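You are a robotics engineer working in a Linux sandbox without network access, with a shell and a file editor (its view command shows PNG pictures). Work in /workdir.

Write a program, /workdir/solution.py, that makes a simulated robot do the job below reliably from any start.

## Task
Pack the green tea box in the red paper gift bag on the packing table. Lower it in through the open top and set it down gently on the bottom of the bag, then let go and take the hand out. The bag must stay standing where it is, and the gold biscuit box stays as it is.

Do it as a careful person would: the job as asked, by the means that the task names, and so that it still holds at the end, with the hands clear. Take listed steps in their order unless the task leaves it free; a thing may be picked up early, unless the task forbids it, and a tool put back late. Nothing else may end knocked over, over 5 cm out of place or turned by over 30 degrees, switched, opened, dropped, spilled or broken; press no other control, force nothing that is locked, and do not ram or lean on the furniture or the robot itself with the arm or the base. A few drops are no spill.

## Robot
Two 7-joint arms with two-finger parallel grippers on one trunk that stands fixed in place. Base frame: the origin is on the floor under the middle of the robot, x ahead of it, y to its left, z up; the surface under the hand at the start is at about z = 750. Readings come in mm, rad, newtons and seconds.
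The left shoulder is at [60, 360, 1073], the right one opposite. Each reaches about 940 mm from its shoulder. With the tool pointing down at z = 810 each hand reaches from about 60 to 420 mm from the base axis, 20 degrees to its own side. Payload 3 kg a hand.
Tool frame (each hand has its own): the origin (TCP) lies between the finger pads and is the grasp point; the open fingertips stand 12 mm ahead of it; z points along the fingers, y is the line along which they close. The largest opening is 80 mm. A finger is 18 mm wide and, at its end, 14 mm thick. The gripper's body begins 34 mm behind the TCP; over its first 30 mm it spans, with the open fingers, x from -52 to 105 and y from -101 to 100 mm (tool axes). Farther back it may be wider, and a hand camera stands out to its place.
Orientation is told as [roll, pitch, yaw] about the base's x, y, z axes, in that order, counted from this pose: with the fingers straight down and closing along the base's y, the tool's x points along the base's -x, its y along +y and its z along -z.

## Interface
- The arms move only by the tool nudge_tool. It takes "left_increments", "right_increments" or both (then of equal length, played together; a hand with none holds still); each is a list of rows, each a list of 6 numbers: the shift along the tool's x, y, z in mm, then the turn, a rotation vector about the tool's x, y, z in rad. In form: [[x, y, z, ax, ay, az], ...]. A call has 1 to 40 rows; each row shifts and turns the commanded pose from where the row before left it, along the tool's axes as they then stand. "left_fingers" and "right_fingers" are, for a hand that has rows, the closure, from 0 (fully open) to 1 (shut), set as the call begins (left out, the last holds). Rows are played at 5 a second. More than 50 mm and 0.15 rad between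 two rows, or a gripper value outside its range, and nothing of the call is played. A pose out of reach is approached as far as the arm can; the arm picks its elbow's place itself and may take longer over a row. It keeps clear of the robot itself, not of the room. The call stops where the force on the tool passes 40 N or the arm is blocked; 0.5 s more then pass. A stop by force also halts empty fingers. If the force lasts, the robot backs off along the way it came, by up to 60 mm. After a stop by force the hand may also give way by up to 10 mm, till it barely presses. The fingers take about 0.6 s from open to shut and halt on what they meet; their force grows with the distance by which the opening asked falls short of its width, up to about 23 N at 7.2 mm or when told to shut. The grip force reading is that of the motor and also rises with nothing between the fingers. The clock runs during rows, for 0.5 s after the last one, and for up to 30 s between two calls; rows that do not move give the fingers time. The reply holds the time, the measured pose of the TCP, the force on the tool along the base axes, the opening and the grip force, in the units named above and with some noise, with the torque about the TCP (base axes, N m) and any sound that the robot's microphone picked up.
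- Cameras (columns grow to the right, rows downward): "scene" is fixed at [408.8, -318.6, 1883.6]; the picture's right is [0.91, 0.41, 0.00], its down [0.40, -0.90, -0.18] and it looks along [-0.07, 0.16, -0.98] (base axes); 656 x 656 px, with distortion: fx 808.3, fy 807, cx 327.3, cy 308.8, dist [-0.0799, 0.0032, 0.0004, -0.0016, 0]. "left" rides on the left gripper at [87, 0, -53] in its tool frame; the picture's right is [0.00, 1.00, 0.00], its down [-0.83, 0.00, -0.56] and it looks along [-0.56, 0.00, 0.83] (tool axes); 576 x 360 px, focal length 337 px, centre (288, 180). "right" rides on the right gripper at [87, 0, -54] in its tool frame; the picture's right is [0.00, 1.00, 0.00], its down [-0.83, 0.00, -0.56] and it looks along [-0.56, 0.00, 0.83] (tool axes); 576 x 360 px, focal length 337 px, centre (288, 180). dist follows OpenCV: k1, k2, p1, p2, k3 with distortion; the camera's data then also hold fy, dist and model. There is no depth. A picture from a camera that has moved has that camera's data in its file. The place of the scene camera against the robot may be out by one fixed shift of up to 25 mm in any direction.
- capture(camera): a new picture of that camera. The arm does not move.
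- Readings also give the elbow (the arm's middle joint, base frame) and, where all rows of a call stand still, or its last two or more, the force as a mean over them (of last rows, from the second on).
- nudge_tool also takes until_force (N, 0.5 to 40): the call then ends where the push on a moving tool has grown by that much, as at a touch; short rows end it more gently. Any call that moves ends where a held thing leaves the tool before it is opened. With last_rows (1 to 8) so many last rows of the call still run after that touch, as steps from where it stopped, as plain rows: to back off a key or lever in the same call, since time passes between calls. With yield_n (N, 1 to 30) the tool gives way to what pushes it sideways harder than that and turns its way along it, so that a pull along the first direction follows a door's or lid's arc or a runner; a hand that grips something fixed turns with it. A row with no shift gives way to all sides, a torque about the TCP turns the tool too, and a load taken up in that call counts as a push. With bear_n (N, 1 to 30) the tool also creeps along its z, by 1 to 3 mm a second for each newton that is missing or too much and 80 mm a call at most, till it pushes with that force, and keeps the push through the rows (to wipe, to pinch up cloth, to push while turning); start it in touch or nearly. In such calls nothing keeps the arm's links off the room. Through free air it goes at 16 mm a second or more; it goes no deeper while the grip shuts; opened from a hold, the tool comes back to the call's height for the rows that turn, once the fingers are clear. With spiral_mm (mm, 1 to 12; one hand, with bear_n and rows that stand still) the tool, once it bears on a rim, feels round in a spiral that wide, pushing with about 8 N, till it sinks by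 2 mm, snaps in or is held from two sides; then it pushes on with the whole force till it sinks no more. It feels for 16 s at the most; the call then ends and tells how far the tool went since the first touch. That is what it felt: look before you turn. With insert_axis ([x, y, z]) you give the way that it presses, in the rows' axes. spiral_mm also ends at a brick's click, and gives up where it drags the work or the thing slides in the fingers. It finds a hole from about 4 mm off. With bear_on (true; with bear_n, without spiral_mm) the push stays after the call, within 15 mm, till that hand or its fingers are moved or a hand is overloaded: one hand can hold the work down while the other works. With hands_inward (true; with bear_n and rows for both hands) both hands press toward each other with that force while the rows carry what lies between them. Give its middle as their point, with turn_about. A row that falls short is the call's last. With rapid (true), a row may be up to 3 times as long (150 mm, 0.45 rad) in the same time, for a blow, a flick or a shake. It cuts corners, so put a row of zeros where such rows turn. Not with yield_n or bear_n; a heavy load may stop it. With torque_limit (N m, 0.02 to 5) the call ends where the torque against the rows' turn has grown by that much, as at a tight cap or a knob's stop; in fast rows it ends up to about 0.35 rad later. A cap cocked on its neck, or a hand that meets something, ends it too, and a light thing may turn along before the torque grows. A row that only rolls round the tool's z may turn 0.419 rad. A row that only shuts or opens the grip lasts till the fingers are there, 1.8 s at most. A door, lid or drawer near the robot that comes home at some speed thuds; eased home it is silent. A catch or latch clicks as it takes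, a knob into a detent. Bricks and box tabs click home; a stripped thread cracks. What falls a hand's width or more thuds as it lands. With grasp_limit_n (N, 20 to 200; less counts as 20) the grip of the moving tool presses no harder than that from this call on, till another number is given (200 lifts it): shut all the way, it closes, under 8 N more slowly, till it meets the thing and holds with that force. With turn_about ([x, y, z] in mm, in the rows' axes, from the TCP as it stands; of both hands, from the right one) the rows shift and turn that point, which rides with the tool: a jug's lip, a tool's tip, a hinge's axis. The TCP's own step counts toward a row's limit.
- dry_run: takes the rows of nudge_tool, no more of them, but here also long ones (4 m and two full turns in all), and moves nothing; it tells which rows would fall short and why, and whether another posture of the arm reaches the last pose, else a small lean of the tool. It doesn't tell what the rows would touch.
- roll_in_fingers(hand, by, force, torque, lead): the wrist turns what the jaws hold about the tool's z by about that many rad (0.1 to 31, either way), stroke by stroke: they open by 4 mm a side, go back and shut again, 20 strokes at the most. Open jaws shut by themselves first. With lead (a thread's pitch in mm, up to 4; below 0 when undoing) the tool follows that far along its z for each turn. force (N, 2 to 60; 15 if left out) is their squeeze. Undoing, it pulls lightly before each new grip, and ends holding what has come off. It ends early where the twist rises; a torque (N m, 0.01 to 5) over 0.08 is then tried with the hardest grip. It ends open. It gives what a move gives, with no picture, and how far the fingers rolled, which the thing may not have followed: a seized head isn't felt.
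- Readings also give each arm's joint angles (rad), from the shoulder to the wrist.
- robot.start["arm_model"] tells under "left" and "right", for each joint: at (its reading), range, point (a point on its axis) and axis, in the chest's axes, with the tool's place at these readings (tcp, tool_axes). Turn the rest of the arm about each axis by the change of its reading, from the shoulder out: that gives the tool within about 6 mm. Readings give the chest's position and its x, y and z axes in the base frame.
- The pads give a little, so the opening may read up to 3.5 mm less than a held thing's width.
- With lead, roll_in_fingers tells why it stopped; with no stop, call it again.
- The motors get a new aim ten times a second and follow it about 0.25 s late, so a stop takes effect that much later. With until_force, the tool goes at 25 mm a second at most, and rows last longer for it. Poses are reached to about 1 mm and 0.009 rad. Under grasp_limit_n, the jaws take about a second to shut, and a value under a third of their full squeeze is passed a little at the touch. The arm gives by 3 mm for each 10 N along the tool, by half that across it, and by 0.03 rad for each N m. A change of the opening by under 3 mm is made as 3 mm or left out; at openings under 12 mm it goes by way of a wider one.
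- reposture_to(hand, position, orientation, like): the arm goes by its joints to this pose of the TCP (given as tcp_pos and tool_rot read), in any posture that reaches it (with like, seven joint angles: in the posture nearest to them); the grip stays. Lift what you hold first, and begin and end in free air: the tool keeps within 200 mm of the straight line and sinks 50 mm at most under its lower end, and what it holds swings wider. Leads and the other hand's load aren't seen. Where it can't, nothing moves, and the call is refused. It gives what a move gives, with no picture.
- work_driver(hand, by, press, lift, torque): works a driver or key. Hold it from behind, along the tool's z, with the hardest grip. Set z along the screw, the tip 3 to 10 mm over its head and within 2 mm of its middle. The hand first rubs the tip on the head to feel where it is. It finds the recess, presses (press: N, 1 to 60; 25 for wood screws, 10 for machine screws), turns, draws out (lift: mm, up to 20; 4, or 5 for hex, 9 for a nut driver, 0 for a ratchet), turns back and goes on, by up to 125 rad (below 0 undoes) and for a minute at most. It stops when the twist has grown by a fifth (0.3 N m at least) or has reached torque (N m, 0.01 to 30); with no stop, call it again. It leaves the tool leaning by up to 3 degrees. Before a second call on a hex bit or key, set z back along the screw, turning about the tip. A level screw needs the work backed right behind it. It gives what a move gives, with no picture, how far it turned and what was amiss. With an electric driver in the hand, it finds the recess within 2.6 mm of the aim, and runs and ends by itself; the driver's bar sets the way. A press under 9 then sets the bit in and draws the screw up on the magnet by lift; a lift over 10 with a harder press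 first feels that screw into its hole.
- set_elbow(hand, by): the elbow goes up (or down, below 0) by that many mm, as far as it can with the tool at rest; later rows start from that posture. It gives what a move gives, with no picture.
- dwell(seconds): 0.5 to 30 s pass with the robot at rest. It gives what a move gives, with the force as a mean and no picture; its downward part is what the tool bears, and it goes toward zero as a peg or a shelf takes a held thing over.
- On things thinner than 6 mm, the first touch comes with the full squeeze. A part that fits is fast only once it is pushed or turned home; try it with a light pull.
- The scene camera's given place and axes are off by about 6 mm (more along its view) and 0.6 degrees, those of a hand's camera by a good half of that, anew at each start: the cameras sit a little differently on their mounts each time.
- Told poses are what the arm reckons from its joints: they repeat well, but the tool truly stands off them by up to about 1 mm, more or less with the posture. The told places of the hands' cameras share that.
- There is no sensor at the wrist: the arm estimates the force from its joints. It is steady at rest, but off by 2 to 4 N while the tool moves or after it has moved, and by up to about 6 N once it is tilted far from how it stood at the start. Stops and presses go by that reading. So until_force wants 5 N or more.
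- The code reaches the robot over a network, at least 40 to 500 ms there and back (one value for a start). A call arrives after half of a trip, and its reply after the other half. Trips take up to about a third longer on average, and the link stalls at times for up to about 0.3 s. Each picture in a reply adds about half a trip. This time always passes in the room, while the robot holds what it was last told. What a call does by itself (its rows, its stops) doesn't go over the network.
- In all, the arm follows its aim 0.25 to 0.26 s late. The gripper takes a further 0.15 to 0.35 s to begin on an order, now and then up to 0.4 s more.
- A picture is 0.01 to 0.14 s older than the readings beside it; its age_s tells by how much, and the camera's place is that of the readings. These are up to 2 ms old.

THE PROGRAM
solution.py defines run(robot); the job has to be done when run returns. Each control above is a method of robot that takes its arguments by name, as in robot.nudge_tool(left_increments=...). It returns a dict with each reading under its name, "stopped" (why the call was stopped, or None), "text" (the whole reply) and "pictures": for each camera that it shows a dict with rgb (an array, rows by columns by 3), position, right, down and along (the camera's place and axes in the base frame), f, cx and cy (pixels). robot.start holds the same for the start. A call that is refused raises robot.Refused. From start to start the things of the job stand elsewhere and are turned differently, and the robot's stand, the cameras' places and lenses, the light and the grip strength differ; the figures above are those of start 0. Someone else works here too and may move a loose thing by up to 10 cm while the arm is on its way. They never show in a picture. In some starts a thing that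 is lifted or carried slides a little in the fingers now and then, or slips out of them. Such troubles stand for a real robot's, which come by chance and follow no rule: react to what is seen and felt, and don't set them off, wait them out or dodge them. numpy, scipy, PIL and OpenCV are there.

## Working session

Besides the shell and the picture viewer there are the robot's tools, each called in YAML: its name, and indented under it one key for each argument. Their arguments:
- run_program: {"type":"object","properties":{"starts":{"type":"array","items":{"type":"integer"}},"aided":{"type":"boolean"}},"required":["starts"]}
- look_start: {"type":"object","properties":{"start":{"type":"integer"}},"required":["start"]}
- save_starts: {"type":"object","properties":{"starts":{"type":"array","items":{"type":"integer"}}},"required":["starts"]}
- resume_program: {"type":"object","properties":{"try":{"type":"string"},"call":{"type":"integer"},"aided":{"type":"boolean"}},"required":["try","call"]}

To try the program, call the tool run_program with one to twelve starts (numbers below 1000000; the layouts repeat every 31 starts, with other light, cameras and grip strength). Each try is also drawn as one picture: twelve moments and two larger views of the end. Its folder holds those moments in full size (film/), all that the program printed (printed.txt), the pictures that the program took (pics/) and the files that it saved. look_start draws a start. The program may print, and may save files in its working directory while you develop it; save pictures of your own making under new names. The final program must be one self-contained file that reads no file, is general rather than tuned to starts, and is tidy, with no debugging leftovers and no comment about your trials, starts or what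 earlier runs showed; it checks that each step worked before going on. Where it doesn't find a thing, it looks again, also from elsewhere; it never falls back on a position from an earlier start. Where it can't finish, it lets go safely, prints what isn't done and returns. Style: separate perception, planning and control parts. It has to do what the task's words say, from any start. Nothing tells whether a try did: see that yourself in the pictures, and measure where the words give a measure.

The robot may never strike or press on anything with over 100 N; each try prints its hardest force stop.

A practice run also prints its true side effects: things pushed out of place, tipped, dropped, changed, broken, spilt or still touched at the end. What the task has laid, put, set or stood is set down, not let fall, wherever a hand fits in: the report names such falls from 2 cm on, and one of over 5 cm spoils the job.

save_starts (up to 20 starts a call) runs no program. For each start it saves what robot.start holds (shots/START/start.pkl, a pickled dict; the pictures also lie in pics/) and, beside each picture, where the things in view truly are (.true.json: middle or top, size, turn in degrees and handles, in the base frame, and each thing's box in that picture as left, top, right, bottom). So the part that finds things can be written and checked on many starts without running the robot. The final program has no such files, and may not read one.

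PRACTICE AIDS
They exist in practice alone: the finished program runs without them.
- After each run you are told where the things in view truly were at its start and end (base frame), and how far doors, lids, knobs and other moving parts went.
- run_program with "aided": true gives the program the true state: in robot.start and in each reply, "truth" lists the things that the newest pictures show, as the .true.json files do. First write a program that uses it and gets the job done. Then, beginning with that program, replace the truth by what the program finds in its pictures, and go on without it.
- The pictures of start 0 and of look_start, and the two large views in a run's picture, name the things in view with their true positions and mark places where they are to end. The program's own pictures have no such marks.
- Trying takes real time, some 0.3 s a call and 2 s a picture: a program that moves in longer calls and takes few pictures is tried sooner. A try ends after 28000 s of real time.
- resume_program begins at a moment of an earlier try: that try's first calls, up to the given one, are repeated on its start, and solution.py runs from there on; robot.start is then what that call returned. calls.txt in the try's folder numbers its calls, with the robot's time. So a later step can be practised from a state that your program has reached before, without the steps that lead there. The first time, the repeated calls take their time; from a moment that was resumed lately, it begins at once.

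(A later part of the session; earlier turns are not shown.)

```bash
cd /workdir; ls; ls dev src runs; wc -l src/*.py; cat src/0_head.py
```

```text
dev
pics
runs
shots
solution.py
src
start0
dev:
build.sh
col.py
cord.py
fing.py
fing2.py
fing3.py
lay.py
lg.sh
lib0.py
m.png
m2.png
m_left.png
m_right.png
m_scene.png
mont.py
ov.py
ov2.py
ov3.py
sol.py
t_box.py
t_fit.py
t_pk.py
t_plan.py
t_rim.py
t_start.py
tail.py
tail_slip.py
tr.py
tri.py

runs:
003_start0
004_start0
005_start0
006_start0
007_start0
008_start28
009_start1
010_start1
011_start0
012_start1
012_start10
012_start11
012_start12
012_start2
012_start3
012_start4
012_start5
012_start6
012_start7
012_start8
012_start9
013_start36
013_start4
013_start5
013_start67

src:
0_head.py
1_perception.py
2_planning.py
3_control.py
4_job.py
  178 src/0_head.py
  347 src/1_perception.py
  420 src/2_planning.py
  104 src/3_control.py
  240 src/4_job.py
 1289 total
"""Pack the green tea box in the red paper gift bag.

The hand with its camera is as wide as the bag's mouth, and the bag is deeper than the hand is long.
So the box is gripped near one upper corner with the hand leaning towards its camera: the lean keeps
the forearm above the rim and lets the hand enter one side after the other. It goes in beside the
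cord handle, which hangs into the middle of the bag.

Lengths are in mm, angles in rad, places in the base frame. The parts: shapes, perception, planning,
control, and the job itself.
"""
from copy import copy
from dataclasses import dataclass, replace
from itertools import islice, product

import cv2
import numpy as np
from scipy.ndimage import map_coordinates
from scipy.optimize import least_squares
from scipy.spatial.distance import cdist
from scipy.spatial.transform import Rotation

# ======================================================================================================
# Shapes
# ======================================================================================================

HANDS = ("left", "right")
UP = np.array([0.0, 0.0, 1.0])
TABLE_Z = 750.0
RIM_Z = TABLE_Z + 296.0     # where the pale lining meets the red edge
BAG_SIZE = (368.0, 166.0, 305.0)

# Length, width and height of a box as it stands upright, lies on its narrow side or lies flat.
UPRIGHT, ON_SIDE, FLAT = (90.0, 45.0, 130.0), (130.0, 45.0, 90.0), (130.0, 90.0, 45.0)

# The rim from above, anticlockwise: x along the bag, y away from the robot. The ends are folded in.
HALF_RIM = np.array([[0, -73], [75, -70], [150, -68], [182, -69.5], [171.5, -35], [161, 0], [171.5, 35],
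                     [182, 68.5], [150, 69.5], [75, 76], [0, 80.5]])
RIM_OUTLINE = np.vstack([HALF_RIM, HALF_RIM[-2:0:-1] * [-1, 1]])


def direction(angle):
    return np.array([np.cos(angle), np.sin(angle), 0.0])


def yaw_matrix(angle):
    return np.column_stack([direction(angle), direction(angle + np.pi / 2), UP])


def turn_matrix(vector):
    return cv2.Rodrigues(np.asarray(vector, float))[0]


def turn_vector(matrix):
    return Rotation.from_matrix(matrix).as_rotvec()


def azimuth(vector):
    return float(np.arctan2(vector[1], vector[0]))


def wrap(angle, period=2 * np.pi):
    return (angle + period / 2) % period - period / 2


def at_height(point, z):
    return np.array([point[0], point[1], z], float)


def flat_distance(a, b):
    return float(np.hypot(a[0] - b[0], a[1] - b[1]))


@dataclass(frozen=True, eq=False)
class Frame:
    """A measured tool pose; the columns of axes are the tool's x, y and z."""
    point: np.ndarray
    axes: np.ndarray


@dataclass(frozen=True, eq=False)
class Pose:
    """A tool pose whose fingers close along a level line.

    heading is the azimuth of the side that carries the camera; lean tilts the wrist to that side.
    """
    point: np.ndarray
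    heading: float
    lean: float

    @property
    def axes(self):
        c, s = np.cos(self.lean), np.sin(self.lean)
        return yaw_matrix(self.heading) @ np.array([[c, 0.0, -s], [0.0, -1.0, 0.0], [-s, 0.0, -c]])

    @staticmethod
    def nearest(frame):
        axes = frame.axes
        return Pose(frame.point, azimuth(axes[:, 1]) + np.pi / 2, float(np.arctan2(-axes[2, 0], -axes[2, 2])))

    def shifted(self, shift):
        return replace(self, point=self.point + shift)

    def raised_to(self, z):
        return replace(self, point=at_height(self.point, z))

    def backed(self, distance):
        return self.shifted(-distance * self.axes[:, 2])

    def steps_to(self, goal, shift, turn):
        """Even steps to the goal, none longer than shift and turn; the heading takes the short way."""
        way, swing, tilt = goal.point - self.point, wrap(goal.heading - self.heading), goal.lean - self.lean
        count = max(1, int(np.ceil(max(np.linalg.norm(way) / shift, np.hypot(swing, tilt) / turn))))
        return [Pose(self.point + share * way, self.heading + share * swing, self.lean + share * tilt)
                for share in np.arange(1, count + 1) / count]


@dataclass(frozen=True, eq=False)
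class Block:
    """A cuboid; the columns of axes run along its length, width and height."""
    centre: np.ndarray
    axes: np.ndarray
    size: tuple

    SIGNS = np.array(list(product((-0.5, 0.5), repeat=3)))

    @staticmethod
    def resting(place, yaw, size):
        return Block(at_height(place, TABLE_Z + size[2] / 2), yaw_matrix(yaw), size)

    @property
    def yaw(self):
        return azimuth(self.axes[:, 0])

    @property
    def corners(self):
        return self.centre + (self.SIGNS * self.size) @ self.axes.T

    def distance(self, points):
        """Signed distance of points from the surface."""
        beyond = np.abs((points - self.centre) @ self.axes) - np.array(self.size) / 2
        return np.linalg.norm(np.maximum(beyond, 0), axis=-1) + np.minimum(beyond.max(axis=-1), 0)

    def seen_from(self, tool):
        """The same cuboid in the frame of a tool."""
        return Block((self.centre - tool.point) @ tool.axes, tool.axes.T @ self.axes, self.size)

    def carried_by(self, tool):
        """The inverse of seen_from."""
        return Block(tool.point + tool.axes @ self.centre, tool.axes @ self.axes, self.size)


@dataclass(frozen=True, eq=False)
class Bag:
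    """The standing bag: the middle of its rim and the direction of its length."""
    centre: np.ndarray
    yaw: float

    def point(self, along, across, height):
        return at_height(self.centre, TABLE_Z) + yaw_matrix(self.yaw) @ [along, across, height]

    @property
    def rim(self):
        return self.centre + RIM_OUTLINE @ yaw_matrix(self.yaw)[:, :2].T

    @property
    def rim_points(self):
        return np.linspace(self.rim, np.roll(self.rim, -1, axis=0), 8, endpoint=False).reshape(-1, 3)

    @property
    def block(self):
        return Block.resting(self.centre, self.yaw, BAG_SIZE)


def displacement(thing, other, radius):
    """How far the ends of a box or bag of that half length lie from those of the other."""
    return flat_distance(thing.centre, other.centre) + radius * abs(wrap(thing.yaw - other.yaw, np.pi))
```

```bash
cd /workdir; cat src/1_perception.py
```

```text
# ======================================================================================================
# Perception
# ======================================================================================================

MOUNT_SPREAD = np.array([2.0, 2.0, 4.0, 0.002, 0.002, 0.004])   # how far a camera may sit off its told place
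FINGER_LINE = 0.22        # a hand camera sees its own fingers below this many focal lengths under the centre
GLOSS_SINE = 0.7          # a printed face shows the box's colour for sure only at a steeper angle than this
PAD_OUTLINE = np.array([[10, 0, 7.8], [10, 8.5, 7.8], [10, 8.5, -7], [10, 7.5, -7], [1, 7.5, -7]])
PAD_EDGES = ((0, 1), (1, 2), (3, 4))
WORKSPACE = ((100.0, 1200.0), (-1050.0, 1050.0))


class View:
    """One picture with its camera, and maps of the colours that matter."""

    def __init__(self, picture, on_hand, mount):
        self.origin = np.array(picture["position"], float)
        self.axes = Rotation.from_matrix(np.column_stack([picture[k] for k in ("right", "down", "along")])).as_matrix()
        self.mount = mount
        self.lens = np.array([[picture["f"], 0, picture["cx"]],
                              [0, picture.get("fy", picture["f"]), picture["cy"]], [0, 0, 1]], float)
        self.distortion = np.array(picture.get("dist", np.zeros(5)), float)
        self.height, self.width = picture["rgb"].shape[:2]
        self.free_rows = min(self.height, int(picture["cy"] + FINGER_LINE * picture["f"])) if on_hand else self.height

        light = np.log(cv2.GaussianBlur(picture["rgb"].astype(np.float32), (0, 0), 0.7) + 4)
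        self.brightness = light[..., 1]
        self.redness, self.blueness = light[..., 0] - light[..., 1], light[..., 2] - light[..., 1]
        wood = (np.abs(self.redness - 0.2) < 0.12) & (np.abs(self.blueness + 0.55) < 0.25)
        self.wood_blueness = float(np.median(self.blueness[wood])) if wood.sum() > 500 else -0.55
        magenta = self.redness + 0.5 * self.blueness
        self.green = np.clip(np.minimum(-magenta - 0.2, -self.redness + 0.05) / 0.4, 0, 1)
        self.gold = (np.clip((self.wood_blueness - self.blueness - 0.12) / 0.36, 0, 1)
                     * np.clip((0.65 - self.redness) / 0.2, 0, 1) * np.clip((self.redness + 0.05) / 0.15, 0, 1))
        self.red = (self.redness > 0.5) & (magenta > 0.2)
        self.paper = (self.blueness > -0.42) & (np.abs(self.redness - 0.03) < 0.15)
        self.warmth = np.clip(self.redness - 0.3 * self.blueness, 0, 0.9)

    def mounted(self, mount):
        view = copy(self)
        view.mount = mount
        return view

    def frame(self, mount=None):
        """The camera's origin and axes, corrected for how it sits on its mount."""
        mount = self.mount if mount is None else mount
        return self.origin + self.axes @ mount[:3], self.axes @ turn_matrix(mount[3:])

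    def project(self, points, mount=None):
        """Pixels of points; far outside the picture for what is behind or beside the camera."""
        origin, axes = self.frame(mount)
        local = (points - origin) @ axes
        x, y = np.clip(local[:, :2] / np.maximum(local[:, 2:], 1.0), -50, 50).T
        k1, k2, p1, p2, k3 = self.distortion
        r = np.minimum(x * x + y * y, 1.0)
        scale = 1 + r * (k1 + r * (k2 + r * k3))
        near = r < 1.0
        u = x * scale + near * (2 * p1 * x * y + p2 * (r + 2 * x * x))
        v = y * scale + near * (2 * p2 * x * y + p1 * (r + 2 * y * y))
        return np.column_stack([u, v]) * np.diag(self.lens)[:2] + self.lens[:2, 2] - 0.5

    def on_level(self, pixels, z):
        """Where the rays of the pixels meet the level z."""
        origin, axes = self.frame()
        flat = cv2.undistortPoints(np.reshape(pixels, (-1, 1, 2)) + 0.5, self.lens, self.distortion)[:, 0]
        rays = np.column_stack([flat, np.ones(len(flat))]) @ axes.T
        return origin + rays * ((z - origin[2]) / np.minimum(rays[:, 2:], -1e-3))

    def shows(self, pixels, margin=0.0, rows=None):
        limit = np.array([self.width, rows or self.free_rows]) - 1 - margin
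        return np.all((pixels >= margin) & (pixels <= limit), axis=-1)

    @staticmethod
    def sample(image, pixels):
        return map_coordinates(np.asarray(image, np.float32), [pixels[..., 1], pixels[..., 0]], order=1, mode="nearest")


def in_workspace(point):
    return all(low < value < high for value, (low, high) in zip(point, WORKSPACE))


# ---- Fitting outlines to edges -----------------------------------------------------------------------

@dataclass
class Outline:
    """Samples on the edges of a model, each a weighted mean of the model's vertices."""
    weights: np.ndarray
    pixels: np.ndarray
    normals: np.ndarray

    @staticmethod
    def of(view, vertices, edges, count):
        """Sample each edge (from, to, a point on its inner side) count(from, to) times; the normals point outward."""
        weights, tangents, insides = [np.zeros((0, len(vertices)))], [np.zeros((0, 3))], [np.zeros((0, 3))]
        for a, b, inside in edges:
            share = np.linspace(0, 1, 2 * count(a, b) + 1)[1::2]
            rows = np.zeros((len(share), len(vertices)))
            rows[:, a], rows[:, b] = 1 - share, share
            weights.append(rows)
            tangents.append(np.tile(vertices[b] - vertices[a], (len(share), 1)))
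            insides.append(np.tile(inside, (len(share), 1)))
        weights, tangents, insides = np.vstack(weights), np.vstack(tangents), np.vstack(insides)
        points = weights @ vertices
        pixels = view.project(points)
        normals = (view.project(points + 0.01 * tangents) - pixels)[:, ::-1] * [1, -1]
        normals /= np.linalg.norm(normals, axis=1, keepdims=True) + 1e-9
        inward = view.project(points + 0.01 * (insides - points)) - pixels
        normals *= -np.sign(np.sum(normals * inward, axis=1, keepdims=True))
        return Outline(weights, pixels, normals)

    def select(self, keep):
        return Outline(self.weights[keep], self.pixels[keep], self.normals[keep])

    def snapped(self, image, reach, least_step):
        """The samples moved along their normals to where the image rises most; those without an edge go."""
        offsets = np.arange(-reach - 2, reach + 2.1, 0.5)
        line = self.pixels[:, None] + offsets[:, None] * self.normals[:, None]
        beside = self.normals[:, None, ::-1] * [1, -1]
        profile = sum(View.sample(image, line + k * beside) for k in (-1, 0, 1)) / 3
        step, offsets = profile[:, 6:] - profile[:, :-6], offsets[3:-3]
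        best = np.argmax((step * (1 - 0.3 * np.abs(offsets) / reach))[:, 1:-1], axis=1) + 1
        before, peak, after = (step[np.arange(len(best)), best + k] for k in (-1, 0, 1))
        refined = offsets[best] + np.clip(0.25 * (after - before) / np.maximum(2 * peak - before - after, 1e-6), -0.5, 0.5)
        return Outline(self.weights, self.pixels + refined[:, None] * self.normals, self.normals).select(peak > least_step)

    def misfit(self, view, vertices, mount=None):
        return np.sum((view.project(self.weights @ vertices, mount) - self.pixels) * self.normals, axis=1)


def robust(misfit, scale):
    """Residuals whose squares grow only slowly beyond scale."""
    return np.sign(misfit) * scale * np.sqrt(np.log1p((misfit / scale) ** 2))


def solve(residuals, start, spread):
    """Least squares for a correction that is expected to stay within spread of zero."""
    scaled = least_squares(lambda x: np.concatenate([residuals(x * spread), x]), start / spread, method="lm", max_nfev=400)
    return scaled.x * spread


# ---- The hand camera's place on its mount ------------------------------------------------------------

def fit_mount(view, tool, opening):
    """The correction to a hand camera's told place that puts the black finger pads where it sees them, or None."""
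    pad = PAD_OUTLINE + [0, opening / 2, 0]
    pads = [tool.point + (pad * [1, side, 1]) @ tool.axes.T for side in (1, -1)]
    vertices = np.vstack(pads)
    edges = [(len(pad) * k + a, len(pad) * k + b, pads[k].mean(axis=0)) for k in (0, 1) for a, b in PAD_EDGES]
    outline = Outline.of(view, vertices, edges, lambda a, b: 12)

    def contrast(mount):
        pixels = view.project(outline.weights @ vertices, mount)
        outside, inside = (view.sample(view.brightness, pixels + k * outline.normals) for k in (4, -4))
        return np.clip(outside - inside, -0.7, 0.7).sum()

    across, along = np.arange(-7.5, 8, 1.5), np.arange(-12, 13, 3)
    mount = max((np.array([*shift, 0, 0, 0]) for shift in product(across, across, along)), key=contrast)
    for reach in (6, 4, 3):
        outline = Outline.of(view.mounted(mount), vertices, edges, lambda a, b: 12)
        found = outline.select(view.shows(outline.pixels, 3, view.height)).snapped(view.brightness, reach, 0.2)
        mount = solve(lambda x: robust(found.misfit(view, vertices, x), reach / 4), mount, MOUNT_SPREAD)
    return mount if np.sum(np.abs(found.misfit(view, vertices, mount)) < 1.0) > 36 else None


# ---- Boxes -------------------------------------------------------------------------------------------

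def coloured_faces(view, block):
    """By corner and axis, whether that face shows the box's colour; the glossy broad ones don't at a flat angle."""
    eye, size = (view.frame()[0] - block.centre) @ block.axes, np.array(block.size)
    return 2 * Block.SIGNS * eye > size / 2 + (size == size.min()) * GLOSS_SINE * np.linalg.norm(eye)


def silhouette(view, block):
    """The edges of a box that bound its colour in the picture."""
    coloured, corners, edges = coloured_faces(view, block), block.corners, []
    for a, (axis, step) in product(range(8), enumerate((4, 2, 1))):
        faces = [other for other in range(3) if other != axis and coloured[a, other]]
        if not a & step and len(faces) == 1:
            edges.append((a, a + step, corners[coloured[:, faces[0]]].mean(axis=0)))
    pixels = view.project(corners)
    return Outline.of(view, corners, edges, lambda a, b: int(np.clip(np.linalg.norm(pixels[a] - pixels[b]) / 3, 1, 40)))


def fit_block(view, colour, make_block, spread, reaches, rows=None):
    """Fit make_block(x) to the border of a colour; gives the block and how many samples were (matched, in view)."""
    x = np.zeros(len(spread))
    for reach in reaches:
        outline = silhouette(view, make_block(x))
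        outline = outline.select(view.shows(outline.pixels, 3, rows))
        edges = outline.snapped(-colour, reach, 0.25)
        if len(edges.pixels) < 10:
            return make_block(x), 0, len(outline.pixels)
        x = solve(lambda y: robust(edges.misfit(view, make_block(y).corners), reach / 3), x, np.array(spread))
    block = make_block(x)
    return block, int(np.sum(np.abs(edges.misfit(view, block.corners)) < reaches[-1] / 2)), len(outline.pixels)


def drawn(view, block, faces):
    """The mask of where the picture would show those faces, each given as a choice of corners."""
    mask = np.zeros((view.height, view.width), np.uint8)
    corners = np.round(view.project(block.corners) * 8).astype(np.int32)
    for face in faces:
        if face.any():
            cv2.fillConvexPoly(mask, cv2.convexHull(corners[face]), 1, shift=3)
    return mask[:view.free_rows] > 0


def overlap(view, block, blob):
    """How well a box and a patch of its colour cover each other, from 0 to 1."""
    coloured, whole = drawn(view, block, coloured_faces(view, block).T), drawn(view, block, [np.ones(8, bool)])
    blob = blob[:view.free_rows]
    return np.sum(whole & blob) / max(np.sum(coloured | blob), 1)


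def colour_blobs(view, colour):
    """The patches of a colour that could be a box within reach, as (mask, middle pixel), the largest first."""
    mask = cv2.morphologyEx((colour > 0.5).astype(np.uint8), cv2.MORPH_OPEN, np.ones((3, 3)))
    mask = cv2.morphologyEx(mask, cv2.MORPH_CLOSE, np.ones((5, 5)))
    mask[view.free_rows:] = 0
    count, labels, stats, middles = cv2.connectedComponentsWithStats(mask)
    blobs = []
    for i in sorted(range(1, count), key=lambda i: -stats[i, cv2.CC_STAT_AREA]):
        place = view.on_level(middles[i], TABLE_Z + 70)[0]
        area = stats[i, cv2.CC_STAT_AREA] * (np.linalg.norm(place - view.origin) / view.lens[0, 0]) ** 2
        if in_workspace(place) and 1200 < area < 60000:
            blobs.append((labels == i, middles[i]))
    return blobs[:4]


@dataclass
class Sighting:
    block: Block
    match: float      # 0 to 1: how well the cuboid explains the picture
    whole: bool       # all of it lies in the picture


def sight_box(view, colour, sizes):
    """The best explanation of a colour in the picture by a box resting on the table, or None."""
    sightings = []
    for (blob, middle), size in product(colour_blobs(view, colour), sizes):
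        places = view.on_level(np.array([middle, middle]), TABLE_Z + size[2] * np.array([[0.6], [0.9]]))
        guesses = [Block.resting(place, yaw, size) for place in places for yaw in np.arange(0, np.pi, np.pi / 18)]
        for guess in sorted(guesses, key=lambda block: -overlap(view, block, blob))[:2]:
            sighting = refit_box(view, colour, guess)
            sighting.match = (sighting.match + overlap(view, sighting.block, blob)) / 2
            sightings.append(sighting)
    return max(sightings, key=lambda s: s.match, default=None)


def best_box(sightings, least_match):
    """The box of the best sighting that is good enough, or None; one that is cut off counts for less."""
    good = [sighting for sighting in sightings if sighting and sighting.match > least_match]
    return max(good, key=lambda sighting: sighting.match + 0.3 * sighting.whole).block if good else None


def refit_box(view, colour, guess, reaches=(10, 6, 3)):
    """Fit the place and turn of a resting box, starting from a guess."""
    def moved(x):
        return Block.resting(guess.centre[:2] + x[:2], guess.yaw + x[2], guess.size)

    block, matched, in_view = fit_block(view, colour, moved, (20.0, 20.0, 0.3), reaches)
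    return Sighting(block, matched / max(in_view, 30), bool(view.shows(view.project(block.corners), 2).all()))


def sight_held_box(view, tool, expected):
    """The box between the fingers, in the tool's frame, or None; it can only slide and swing in their plane."""
    def moved(x):
        swing = turn_matrix([0, x[3], 0])
        return Block(swing @ expected.centre + x[:3], swing @ expected.axes, expected.size).carried_by(tool)

    block, matched, in_view = fit_block(view, view.green, moved, (10.0, 3.0, 10.0, 0.2), (90, 60, 40, 20, 10, 6), view.height)
    return block.seen_from(tool) if matched > max(0.5 * in_view, 30) else None


# ---- The bag -----------------------------------------------------------------------------------------

def guess_bag(view):
    """Search the level of the rim for a red line round a pale inside; gives (score, bag)."""
    cell, half = 6.0, 36
    xs, ys = (np.arange(low - 200, high + 200, cell) for low, high in WORKSPACE)
    grid = np.stack(np.meshgrid(xs, ys, [RIM_Z], indexing="ij"), axis=-1).reshape(-1, 3)
    pixels = view.project(grid)
    seen = view.shows(pixels)

    ridge = cv2.morphologyEx(view.redness, cv2.MORPH_TOPHAT, np.ones((7, 7))) > 0.15
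    red = (view.red | (ridge & (view.redness > 0.28))).astype(np.uint8)
    border = cv2.dilate(red, np.ones((7, 7))) & cv2.dilate(view.paper.astype(np.uint8), np.ones((9, 9)))
    line, inside = ((view.sample(image, pixels) * seen).reshape(len(xs), len(ys)).astype(np.float32)
                    for image in (border, view.paper - 0.7 - view.red))
    line = cv2.GaussianBlur(cv2.dilate(line, np.ones((2, 2)), anchor=(0, 0)), (0, 0), 0.8)

    best = (-np.inf, None)
    for yaw in np.arange(0, np.pi, np.pi / 45):
        corners = np.round((RIM_OUTLINE @ yaw_matrix(yaw)[:2, :2].T / cell + half)[:, ::-1]).astype(np.int32)
        ring, area = np.zeros((2, 2 * half + 1, 2 * half + 1), np.float32)
        cv2.polylines(ring, [corners], True, 1)
        cv2.fillPoly(area, [corners], 1)
        score = cv2.filter2D(line, -1, ring / ring.sum()) + 0.6 * cv2.filter2D(inside, -1, area / area.sum())
        i, j = np.unravel_index(np.argmax(score), score.shape)
        if score[i, j] > best[0]:
            centre = np.array([xs[i], ys[j], RIM_Z])
            best = (float(score[i, j]), Bag(centre, yaw if direction(yaw + np.pi / 2) @ centre > 0 else yaw - np.pi))
    return best


@dataclass
class RimFit:
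    bag: Bag
    match: float      # the share of the rim in view that was found where the fit has it
    length: float     # how much of the rim was found there
    ends: float       # how much of that lies on the folded ends, which fix the place along the bag


def fit_rim(view, guess, reaches=(14, 9, 5, 3), spacing=5.0):
    """Fit the bag's place to the line where its lining ends, starting from a guess."""
    def moved(x):
        return Bag(guess.centre + [x[0], x[1], 0], guess.yaw + x[2])

    hidden = cv2.dilate((view.green > 0.5).astype(np.uint8), np.ones((9, 9)))
    x = np.zeros(3)
    for reach in reaches:
        rim = moved(x).rim
        edges = [(i, (i + 1) % len(rim), rim.mean(axis=0)) for i in range(len(rim))]
        outline = Outline.of(view, rim, edges, lambda a, b: round(np.linalg.norm(rim[a] - rim[b]) / spacing))
        outline = outline.select(view.shows(outline.pixels, 4) & (view.sample(hidden, outline.pixels) < 0.5))
        found = outline.snapped(view.warmth, reach, 0.1)
        if len(found.pixels) < 10:
            return RimFit(guess, 0.0, 0.0, 0.0)
        x = solve(lambda y: robust(found.misfit(view, moved(y).rim), reach / 3), x, np.array([30.0, 30.0, 0.2]))
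    good = np.abs(found.misfit(view, moved(x).rim)) < 2.5
    on_ends = found.weights @ (np.abs(RIM_OUTLINE[:, 1]) < 60) > 0
    return RimFit(moved(x), good.sum() / len(outline.pixels), spacing * good.sum(), spacing * np.sum(good & on_ends))


# ---- The table ---------------------------------------------------------------------------------------

def bare_table(views, points):
    """Which of these points of the table some picture shows as plain wood."""
    bare = np.zeros(len(points), bool)
    for view in views:
        wood = (view.redness > 0.05) & (view.redness < 0.45) & (np.abs(view.blueness - view.wood_blueness) < 0.3)
        smooth = cv2.morphologyEx(view.brightness, cv2.MORPH_GRADIENT, np.ones((3, 3))) < 0.3
        pixels = view.project(points)
        bare |= view.shows(pixels) & (view.sample(cv2.erode((wood & smooth).astype(np.uint8), np.ones((3, 3))), pixels) > 0.5)
    return bare
```

```bash
cd /workdir; cat src/2_planning.py
```

```text
# ======================================================================================================
# Planning
# ======================================================================================================

FULL_OPENING = 80.0
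CAMERA_IN_TOOL = np.array([87.0, 0.0, -54.0])
CAMERA_SLANT = np.radians(34.2)     # between the hand camera's view and the fingers
LOOK_AHEAD = np.radians(8.5)        # the middle of the picture's free part lies this far above its centre
TRAVEL_Z = RIM_Z + 45.0             # the lowest point of hand and load stays above this on the way
STAND_OFF = 85.0                    # from where a grasp is checked, along the fingers

PACKING_LEAN = np.radians(22.0)
PACKING_OFFSET, PACKING_DEPTH = 28.0, 9.0     # the grip's place: behind the box's middle, below its top
ENTRY_ALONG = 56.0                            # the hand passes between the cord handle and the bag's end

# The way in: the TCP's place across the bag, its height, and how much of an eased lean may still be left.
# The box enters in the middle, the hand steps back to let the camera in, then forward for its rear housing.
ENTRY = ((-28, 460, 1.0), (-28, 310, 0.2), (-51, 292, 0), (-51, 268, 0), (-39, 248, 0), (-39, 225, 0), (-43, 180, 0))

# Spheres (x, y, z, radius) in the tool's frame: palm, rear housing, camera and flange; one finger; the wrist.
HAND_SPHERES = np.array([*([0, y, z, 26] for y in (-76, -38, 0, 38, 76) for z in (-61, -88)),
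                         [-40, 0, -65, 23], [92.5, 0, -68, 18.5], [55, 0, -85, 12], [0, 70, -133, 27], [0, -70, -133, 27],
                         [0, 0, -140, 46], [0, 0, -190, 50], [0, 0, -240, 50]], float)
FINGER_SPHERES = np.array([*([x, 7, z, 7] for x in (-3, 3) for z in (4, -7)), [0, 11, -19, 10], [0, 15, -31, 11]], float)
BOX_EDGES = np.array([p for p in product(np.linspace(-0.5, 0.5, 5), repeat=3) if np.sum(np.abs(p) == 0.5) > 1])


@dataclass
class Scene:
    bag: Bag = None
    tea: Block = None
    gold: Block = None

    @property
    def bystanders(self):
        """What no part of the robot may touch while it handles the tea box."""
        return [block for block in (self.bag and self.bag.block, self.gold) if block]

    @property
    def everything(self):
        return self.bystanders + [self.tea] * bool(self.tea)


# ---- One arm -----------------------------------------------------------------------------------------

class Chain:
    """The kinematics of one arm."""

    def __init__(self, hand, model, chest, tool):
        self.hand, self.tool = hand, tool
        self.outward = 1.0 if hand == "left" else -1.0
        self.rest = np.array(model["at"], float)
        self.points = chest.point + np.array(model["point"]) @ chest.axes.T
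        self.axes = np.array(model["axis"]) @ chest.axes.T
        self.axes /= np.linalg.norm(self.axes, axis=1, keepdims=True)
        self.low, self.high = (np.array(model["range"]) + [0.15, -0.15]).T
        self.low[[3, 5]] = 0.62, 0.2        # a straight elbow or wrist can't follow a line

    @property
    def shoulder(self):
        return self.points[0]

    def forward(self, joints):
        """The points and axes of the joints, and the tool's frame."""
        turned, shift, points, axes = np.eye(3), np.zeros(3), [], []
        for point, axis, angle in zip(self.points, self.axes, joints - self.rest):
            points.append(turned @ point + shift)
            axes.append(turned @ axis)
            turn = turn_matrix(axes[-1] * angle)
            turned, shift = turn @ turned, turn @ (shift - points[-1]) + points[-1]
        return np.array(points), np.array(axes), Frame(turned @ self.tool.point + shift, turned @ self.tool.axes)

    def track(self, joints, pose, length=500.0):
        """The nearest joints that give the pose, or None if they lie out of range."""
        for _ in range(10):
            points, axes, tool = self.forward(joints)
            error = np.concatenate([(pose.point - tool.point) / length, cv2.Rodrigues(pose.axes @ tool.axes.T)[0][:, 0]])
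            if np.linalg.norm(error) < 2e-3:
                return joints if np.all((joints > self.low) & (joints < self.high)) else None
            jacobian = np.hstack([np.cross(axes, tool.point - points) / length, axes]).T
            joints = joints + jacobian.T @ np.linalg.solve(jacobian @ jacobian.T + 1e-4 * np.eye(6), error)
        return None

    def link_spheres(self, joints):
        points, axes, _ = self.forward(joints)
        wrist, bulge = points[5], -78 * self.outward * axes[5]
        along_forearm = np.linspace(points[3], wrist, 5)[:-1] + np.outer([0, 0.2, 0.6, 0.9], bulge)
        centres = np.vstack([np.linspace(points[0], points[2], 4), along_forearm, wrist, wrist + bulge / 2, wrist + bulge])
        return np.column_stack([centres, [70] * 4 + [70, 60, 45, 42] + [52] * 3])


@dataclass(frozen=True, eq=False)
class Stance:
    """An arm's state: where it is, how far its fingers are open and what they hold, in the tool's frame."""
    chain: Chain
    pose: Pose
    joints: np.ndarray
    opening: float = FULL_OPENING
    load: Block = None

    @property
    def hand_spheres(self):
        finger = FINGER_SPHERES + [0, self.opening / 2, 0, 0]
        spheres = np.vstack([HAND_SPHERES, finger, finger * [1, -1, 1, 1]])
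        return np.column_stack([self.pose.point + spheres[:, :3] @ self.pose.axes.T, spheres[:, 3]])

    @property
    def load_spheres(self):
        if not self.load:
            return np.zeros((0, 4))
        box = self.load.carried_by(self.pose)
        return np.column_stack([box.centre + (BOX_EDGES * box.size) @ box.axes.T, np.zeros(len(BOX_EDGES))])

    @property
    def body_spheres(self):
        return np.vstack([self.hand_spheres, self.chain.link_spheres(self.joints)])

    @property
    def spheres(self):
        return np.vstack([self.body_spheres, self.load_spheres])

    def travel_height(self, pose):
        """The TCP's height at which hand and load, turned as in that pose, pass over the bag."""
        there = replace(self, pose=pose)
        spheres = np.vstack([there.hand_spheres, there.load_spheres])
        return TRAVEL_Z + pose.point[2] - np.min(spheres[:, 2] - spheres[:, 3])


@dataclass
class Motion:
    waypoints: list
    stances: list     # close together along the way

    @property
    def end(self):
        return self.stances[-1]

    @property
    def spheres(self):
        return np.vstack([stance.spheres for stance in self.stances])


def gap_to_blocks(spheres, blocks):
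    return min((np.min(block.distance(spheres[:, :3]) - spheres[:, 3], initial=np.inf) for block in blocks), default=np.inf)


def gap_between(spheres, others):
    return np.min(cdist(spheres[:, :3], others[:, :3]) - spheres[:, 3:] - others[:, 3])


def body_gap(stances, blocks):
    """The least distance of arm and hand from the blocks and the table."""
    spheres = np.vstack([stance.body_spheres for stance in stances])
    return min(gap_to_blocks(spheres, blocks), np.min(spheres[:, 2] - spheres[:, 3]) - TABLE_Z)


def follow(stance, waypoints):
    """The motion along the waypoints, or None if the arm can't make it."""
    stances = [stance]
    for waypoint in waypoints:
        for pose in stances[-1].pose.steps_to(waypoint, 50.0, 0.25):
            joints = stance.chain.track(stances[-1].joints, pose)
            if joints is None:
                return None
            stances.append(replace(stance, pose=pose, joints=joints))
    return Motion(list(waypoints), stances[1:])


# ---- Free motions ------------------------------------------------------------------------------------

def plan_travel(stance, goal, obstacles, margin=10.0):
    """Up, over the bag's height and down to the goal, turning whichever way round the wrist allows."""
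    start, end = (pose.raised_to(max(pose.point[2], stance.travel_height(pose))) for pose in (stance.pose, goal))
    short = wrap(end.heading - start.heading)
    inward = stance.chain.shoulder - (start.point + end.point) / 2
    for detour, swing in product((0.0, 0.2, -0.3), (short, short - np.copysign(2 * np.pi, short))):
        waypoints = [start]
        for share in np.linspace(0, 1, 7)[1:]:
            bow = np.sin(np.pi * share)
            point = start.point + share * (end.point - start.point) + bow * detour * at_height(inward, 0)
            pose = Pose(point, start.heading + share * swing, start.lean + share * (end.lean - start.lean))
            waypoints.append(pose.raised_to(max(point[2], stance.travel_height(pose))))
        motion = follow(stance, waypoints + [goal])
        if motion and body_gap(motion.stances, obstacles) > min(margin, body_gap([stance], obstacles) - 1):
            return motion
    return None


def look_pose(target, heading, distance, slant):
    """The pose whose camera sees the target from that distance, and that far from straight above on its own side."""
    pose = Pose(target + distance * (np.cos(slant) * UP + np.sin(slant) * direction(heading)),
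                heading, slant - CAMERA_SLANT + LOOK_AHEAD)
    return pose.shifted(-pose.axes @ CAMERA_IN_TOOL)


def plan_look(stance, target, headings, distance, obstacles):
    """A motion to see the target, from as nearly above as the arm can."""
    for slant, heading in product(np.radians([0, -12, 12, -24]), headings):
        pose = look_pose(target, heading, distance, slant)
        motion = plan_travel(stance, pose.raised_to(max(pose.point[2], stance.travel_height(pose) + 30)), obstacles)
        if motion:
            return motion
    return None


def plan_giving_way(idle, busy, swept, obstacles, margin=50.0):
    """The shortest motion that takes the idle arm out of the space that the busy one is going to sweep."""
    shoulder = idle.chain.shoulder
    bearing = azimuth(idle.pose.point - shoulder)
    swings = idle.chain.outward * np.radians(np.arange(0, 130, 10))
    poses = [Pose(at_height(shoulder, RIM_Z + 280) + radius * direction(bearing + swing), idle.pose.heading + swing, 0.0)
             for swing, radius in product(swings, (330.0, 400.0, 470.0))]
    for pose in sorted(poses, key=lambda pose: np.linalg.norm(pose.point - idle.pose.point)):
        if gap_between(replace(idle, pose=pose).hand_spheres, swept) < margin + 30:
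            continue
        motion = plan_travel(idle, pose, obstacles)
        if (motion and gap_between(motion.end.spheres, swept) > margin
                and gap_between(motion.spheres, busy.spheres) > min(margin, gap_between(idle.spheres, busy.spheres)) - 10):
            return motion
    return None


# ---- Picking up and putting down ---------------------------------------------------------------------

@dataclass(frozen=True, eq=False)
class Grip:
    """How the fingers take a resting box across its width."""
    heading: float      # about the box's length, one way or the other
    lean: float
    offset: float       # of the TCP from the box's middle, away from the camera
    depth: float        # of the TCP below the box's top
    opening: float

    def on(self, box):
        heading = self.heading + wrap(box.yaw - self.heading, np.pi)
        top = box.centre + box.size[2] / 2 * UP
        return Pose(top - self.offset * direction(heading) - self.depth * UP, heading, self.lean)


@dataclass
class Pick:
    grip: Grip
    approach: Motion
    descent: Motion
    lift: Motion


def plan_lift(stance, obstacles):
    """Lift the load off the table and over the bag's height, drifting away from whatever stands close."""
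    def drifting(drift):
        clear = stance.pose.shifted(drift + 60 * UP)
        return [clear, clear.raised_to(stance.travel_height(clear))]

    def crowding(drift):
        poses = [pose for a, b in zip([stance.pose] + drifting(drift), drifting(drift)) for pose in a.steps_to(b, 25.0, 1.0)]
        there = [replace(stance, pose=pose) for pose in poses]
        gaps = [gap_to_blocks(np.vstack([s.hand_spheres, s.load_spheres]), obstacles) for s in there]
        return np.sum(np.maximum(25.0 - np.array(gaps), 0) ** 2) + np.linalg.norm(drift)

    drifts = [np.zeros(3)] + [25.0 * direction(stance.pose.heading + k * np.pi / 4) for k in range(8)]
    motions = (follow(stance, drifting(drift)) for drift in sorted(drifts, key=crowding)[:3])
    return next(filter(None, motions), None)


def hand_fits(stance, grip, scene, margin):
    """Whether the hand alone has room for that grip."""
    pose = grip.on(scene.tea)
    spheres = np.vstack([replace(stance, pose=p, opening=grip.opening).hand_spheres
                         for p in pose.steps_to(pose.backed(STAND_OFF), 15.0, 1.0) + [pose]])
    return gap_to_blocks(spheres, scene.bystanders) > margin and gap_to_blocks(spheres, [scene.tea]) > 2.0


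def plan_pick(stance, grip, scene, margin):
    if not hand_fits(stance, grip, scene, margin):
        return None
    pose = grip.on(scene.tea)
    approach = plan_travel(replace(stance, opening=grip.opening), pose.backed(STAND_OFF), scene.everything, margin)
    descent = approach and follow(approach.end, [pose])
    if not descent or body_gap(descent.stances, scene.bystanders) < margin:
        return None
    lift = plan_lift(replace(descent.end, opening=scene.tea.size[1], load=scene.tea.seen_from(pose)), scene.bystanders)
    return lift and Pick(grip, approach, descent, lift)


def resting_height(pose, load):
    """The TCP's height at which the load, turned as in that pose, touches the table."""
    return pose.point[2] + TABLE_Z - load.carried_by(pose).corners[:, 2].min()


def level_lean(pose, load):
    """The lean nearest to the pose's at which the load stands level."""
    height_axis = load.carried_by(pose).axes[:, 2]
    return pose.lean - wrap(np.arctan2(height_axis @ direction(pose.heading), height_axis[2]), np.pi / 2)


def as_resting(box):
    """A level box with its sides named as it rests."""
    upward = int(np.argmax(np.abs(box.axes[2])))
    length, width = sorted(set(range(3)) - {upward}, key=lambda axis: -box.size[axis])
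    return Block.resting(box.centre, azimuth(box.axes[:, length]), tuple(box.size[axis] for axis in (length, width, upward)))


def plan_put(stance, pose, obstacles, margin=15.0):
    """Carry the load to just above where it rests with the hand in that pose."""
    motion = plan_travel(stance, pose.raised_to(resting_height(pose, stance.load) + 15), obstacles, margin)
    lowest = motion and follow(motion.end, [motion.end.pose.shifted(-20 * UP)])
    return motion if lowest and gap_to_blocks(lowest.end.spheres, obstacles) > margin else None


# ---- Into the bag ------------------------------------------------------------------------------------

@dataclass(frozen=True, eq=False)
class Entry:
    """One of the ways into the bag."""
    side: int           # towards which end
    twist: float        # turns the camera towards the bag's middle
    ease: float         # less lean above the bag, where the arm reaches less far

    def waypoints(self, bag, lean=PACKING_LEAN):
        heading = bag.yaw + np.pi / 2 + self.side * self.twist
        return [Pose(bag.point(self.side * ENTRY_ALONG, across - 60 * np.sin(self.ease * share), height),
                     heading, lean - self.ease * share) for across, height, share in ENTRY]


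@dataclass
class Packing:
    entry: Entry
    carry: Motion
    descent: Motion
    rim_gap: float      # between wrist and rim when the box stands on the bottom


def plan_packing(stance, scene):
    """Carry the held box over the bag and lower it to the bottom, by the way that leaves the wrist most room."""
    rim = np.column_stack([scene.bag.rim_points + 4 * UP, np.zeros(len(scene.bag.rim_points))])
    for ease, twist in product(np.radians([0, 10, 20]), np.radians([5, 13])):
        packings = []
        for entry in (Entry(side, twist, ease) for side in (1, -1)):
            waypoints = entry.waypoints(scene.bag)
            waypoints.append(waypoints[-1].raised_to(resting_height(waypoints[-1], stance.load)))
            carry = plan_travel(stance, waypoints[0], scene.bystanders)
            descent = carry and follow(carry.end, waypoints[1:])
            if descent:
                packings.append(Packing(entry, carry, descent, gap_between(descent.end.chain.link_spheres(descent.end.joints), rim)))
        best = max(packings, key=lambda packing: packing.rim_gap, default=None)
        if best and best.rim_gap > -4.0:
            return best
    return None


def packing_grips(box):
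    return [Grip(box.yaw + flip, PACKING_LEAN, PACKING_OFFSET, PACKING_DEPTH, opening)
            for opening, flip in product((70.0, 54.0), (0.0, np.pi))]


def packers(stances, scene):
    """The arms that could lower the box into the bag."""
    box = Block.resting(np.zeros(2), 0.0, UPRIGHT)
    load = box.seen_from(packing_grips(box)[0].on(box))
    return [stance for stance in stances if plan_packing(replace(stance, opening=UPRIGHT[1], load=load), scene)]


def plan_packing_pick(stances, scene, margins=(12.0, 2.0)):
    """A pick after which the same hand can pack the box, or None."""
    if scene.tea.size != UPRIGHT:
        return None
    for margin, stance in product(margins, stances):
        grips = sorted(packing_grips(scene.tea), key=lambda grip: (-grip.opening, abs(wrap(grip.heading - stance.pose.heading))))
        for grip in grips:
            pick = plan_pick(stance, grip, scene, margin)
            if pick and plan_packing(pick.lift.end, scene):
                return pick
    return None


# ---- Moving the box to where it can be taken for packing ---------------------------------------------

def moving_grips(box):
    """Grips for standing the box up elsewhere, each with the lean at which it is let go."""
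    flips, openings = (0.0, np.pi), (70.0, 56.0)
    if box.size == UPRIGHT:
        holds = sorted(product((0, 20, -20, 35, -35, 50, -50), (0, 15, -15, 30, -30)), key=lambda h: abs(h[0]) + abs(h[1]))
        return [(Grip(box.yaw + flip, np.radians(lean), offset, depth, opening), np.radians(lean))
                for (lean, offset), (opening, depth), flip in product(holds, ((70.0, 14.0), (54.0, 9.0)), flips)]
    if box.size == ON_SIDE:
        return [(Grip(box.yaw + flip, np.radians(lean), -np.sign(lean) * 47.0, 18.0, opening), np.radians(lean - np.sign(lean) * 90))
                for lean, opening, flip in product((-45, 45, -35, 35, -55, 55), openings, flips)]
    return []


def free_places(scene, is_bare, shoulders):
    """Places on bare table with room round them and within easy reach of a packing arm, the nearest first."""
    places = np.array([(x, y, TABLE_Z) for x, y in product(*(np.arange(low, high, 25.0) for low, high in WORKSPACE))])
    reach = cdist(places[:, :2], np.array(shoulders)[:, :2])
    room = np.min([block.distance(places + UP) for block in scene.bystanders], axis=0)
    places = places[np.any((reach > 330) & (reach < 690), axis=1) & (room > 95)]
    disc = np.array([(x, y, 0) for x, y in product(np.arange(-60, 61, 6.0), repeat=2) if np.hypot(x, y) < 62])
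    points = (places[:, None] + disc).reshape(-1, 3)
    bare = is_bare(points) | (scene.tea.distance(points + UP) < 10)
    places = places[bare.reshape(len(places), -1).mean(axis=1) > 0.99]
    return sorted(places, key=lambda place: flat_distance(place, scene.tea.centre))


def plan_move(stances, packing_stances, scene, is_bare):
    """A pick and the pose to let go at, such that the box then stands ready for packing; or None."""
    places = free_places(scene, is_bare, [stance.chain.shoulder for stance in packing_stances])[:40]
    for margin, stance in product((12.0, 2.0), stances):
        picks = ((plan_pick(stance, grip, scene, margin), lean) for grip, lean in moving_grips(scene.tea))
        for pick, lean in islice(filter(lambda pair: pair[0], picks), 3):
            loaded = pick.lift.end
            for place, swing in product(places, np.radians([0, 45, -45, 90])):
                pose = Pose(np.zeros(3), loaded.pose.heading + swing, lean)
                pose = pose.shifted(place - at_height(loaded.load.carried_by(pose).centre, 0))
                after = replace(scene, tea=Block.resting(place, pose.heading, UPRIGHT))
                if (any(hand_fits(stance, grip, after, 20.0) for grip in packing_grips(after.tea))
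                        and plan_put(loaded, pose, scene.bystanders) and plan_packing_pick(packing_stances, after, (20.0,))):
                    return pick, pose
    return None
```

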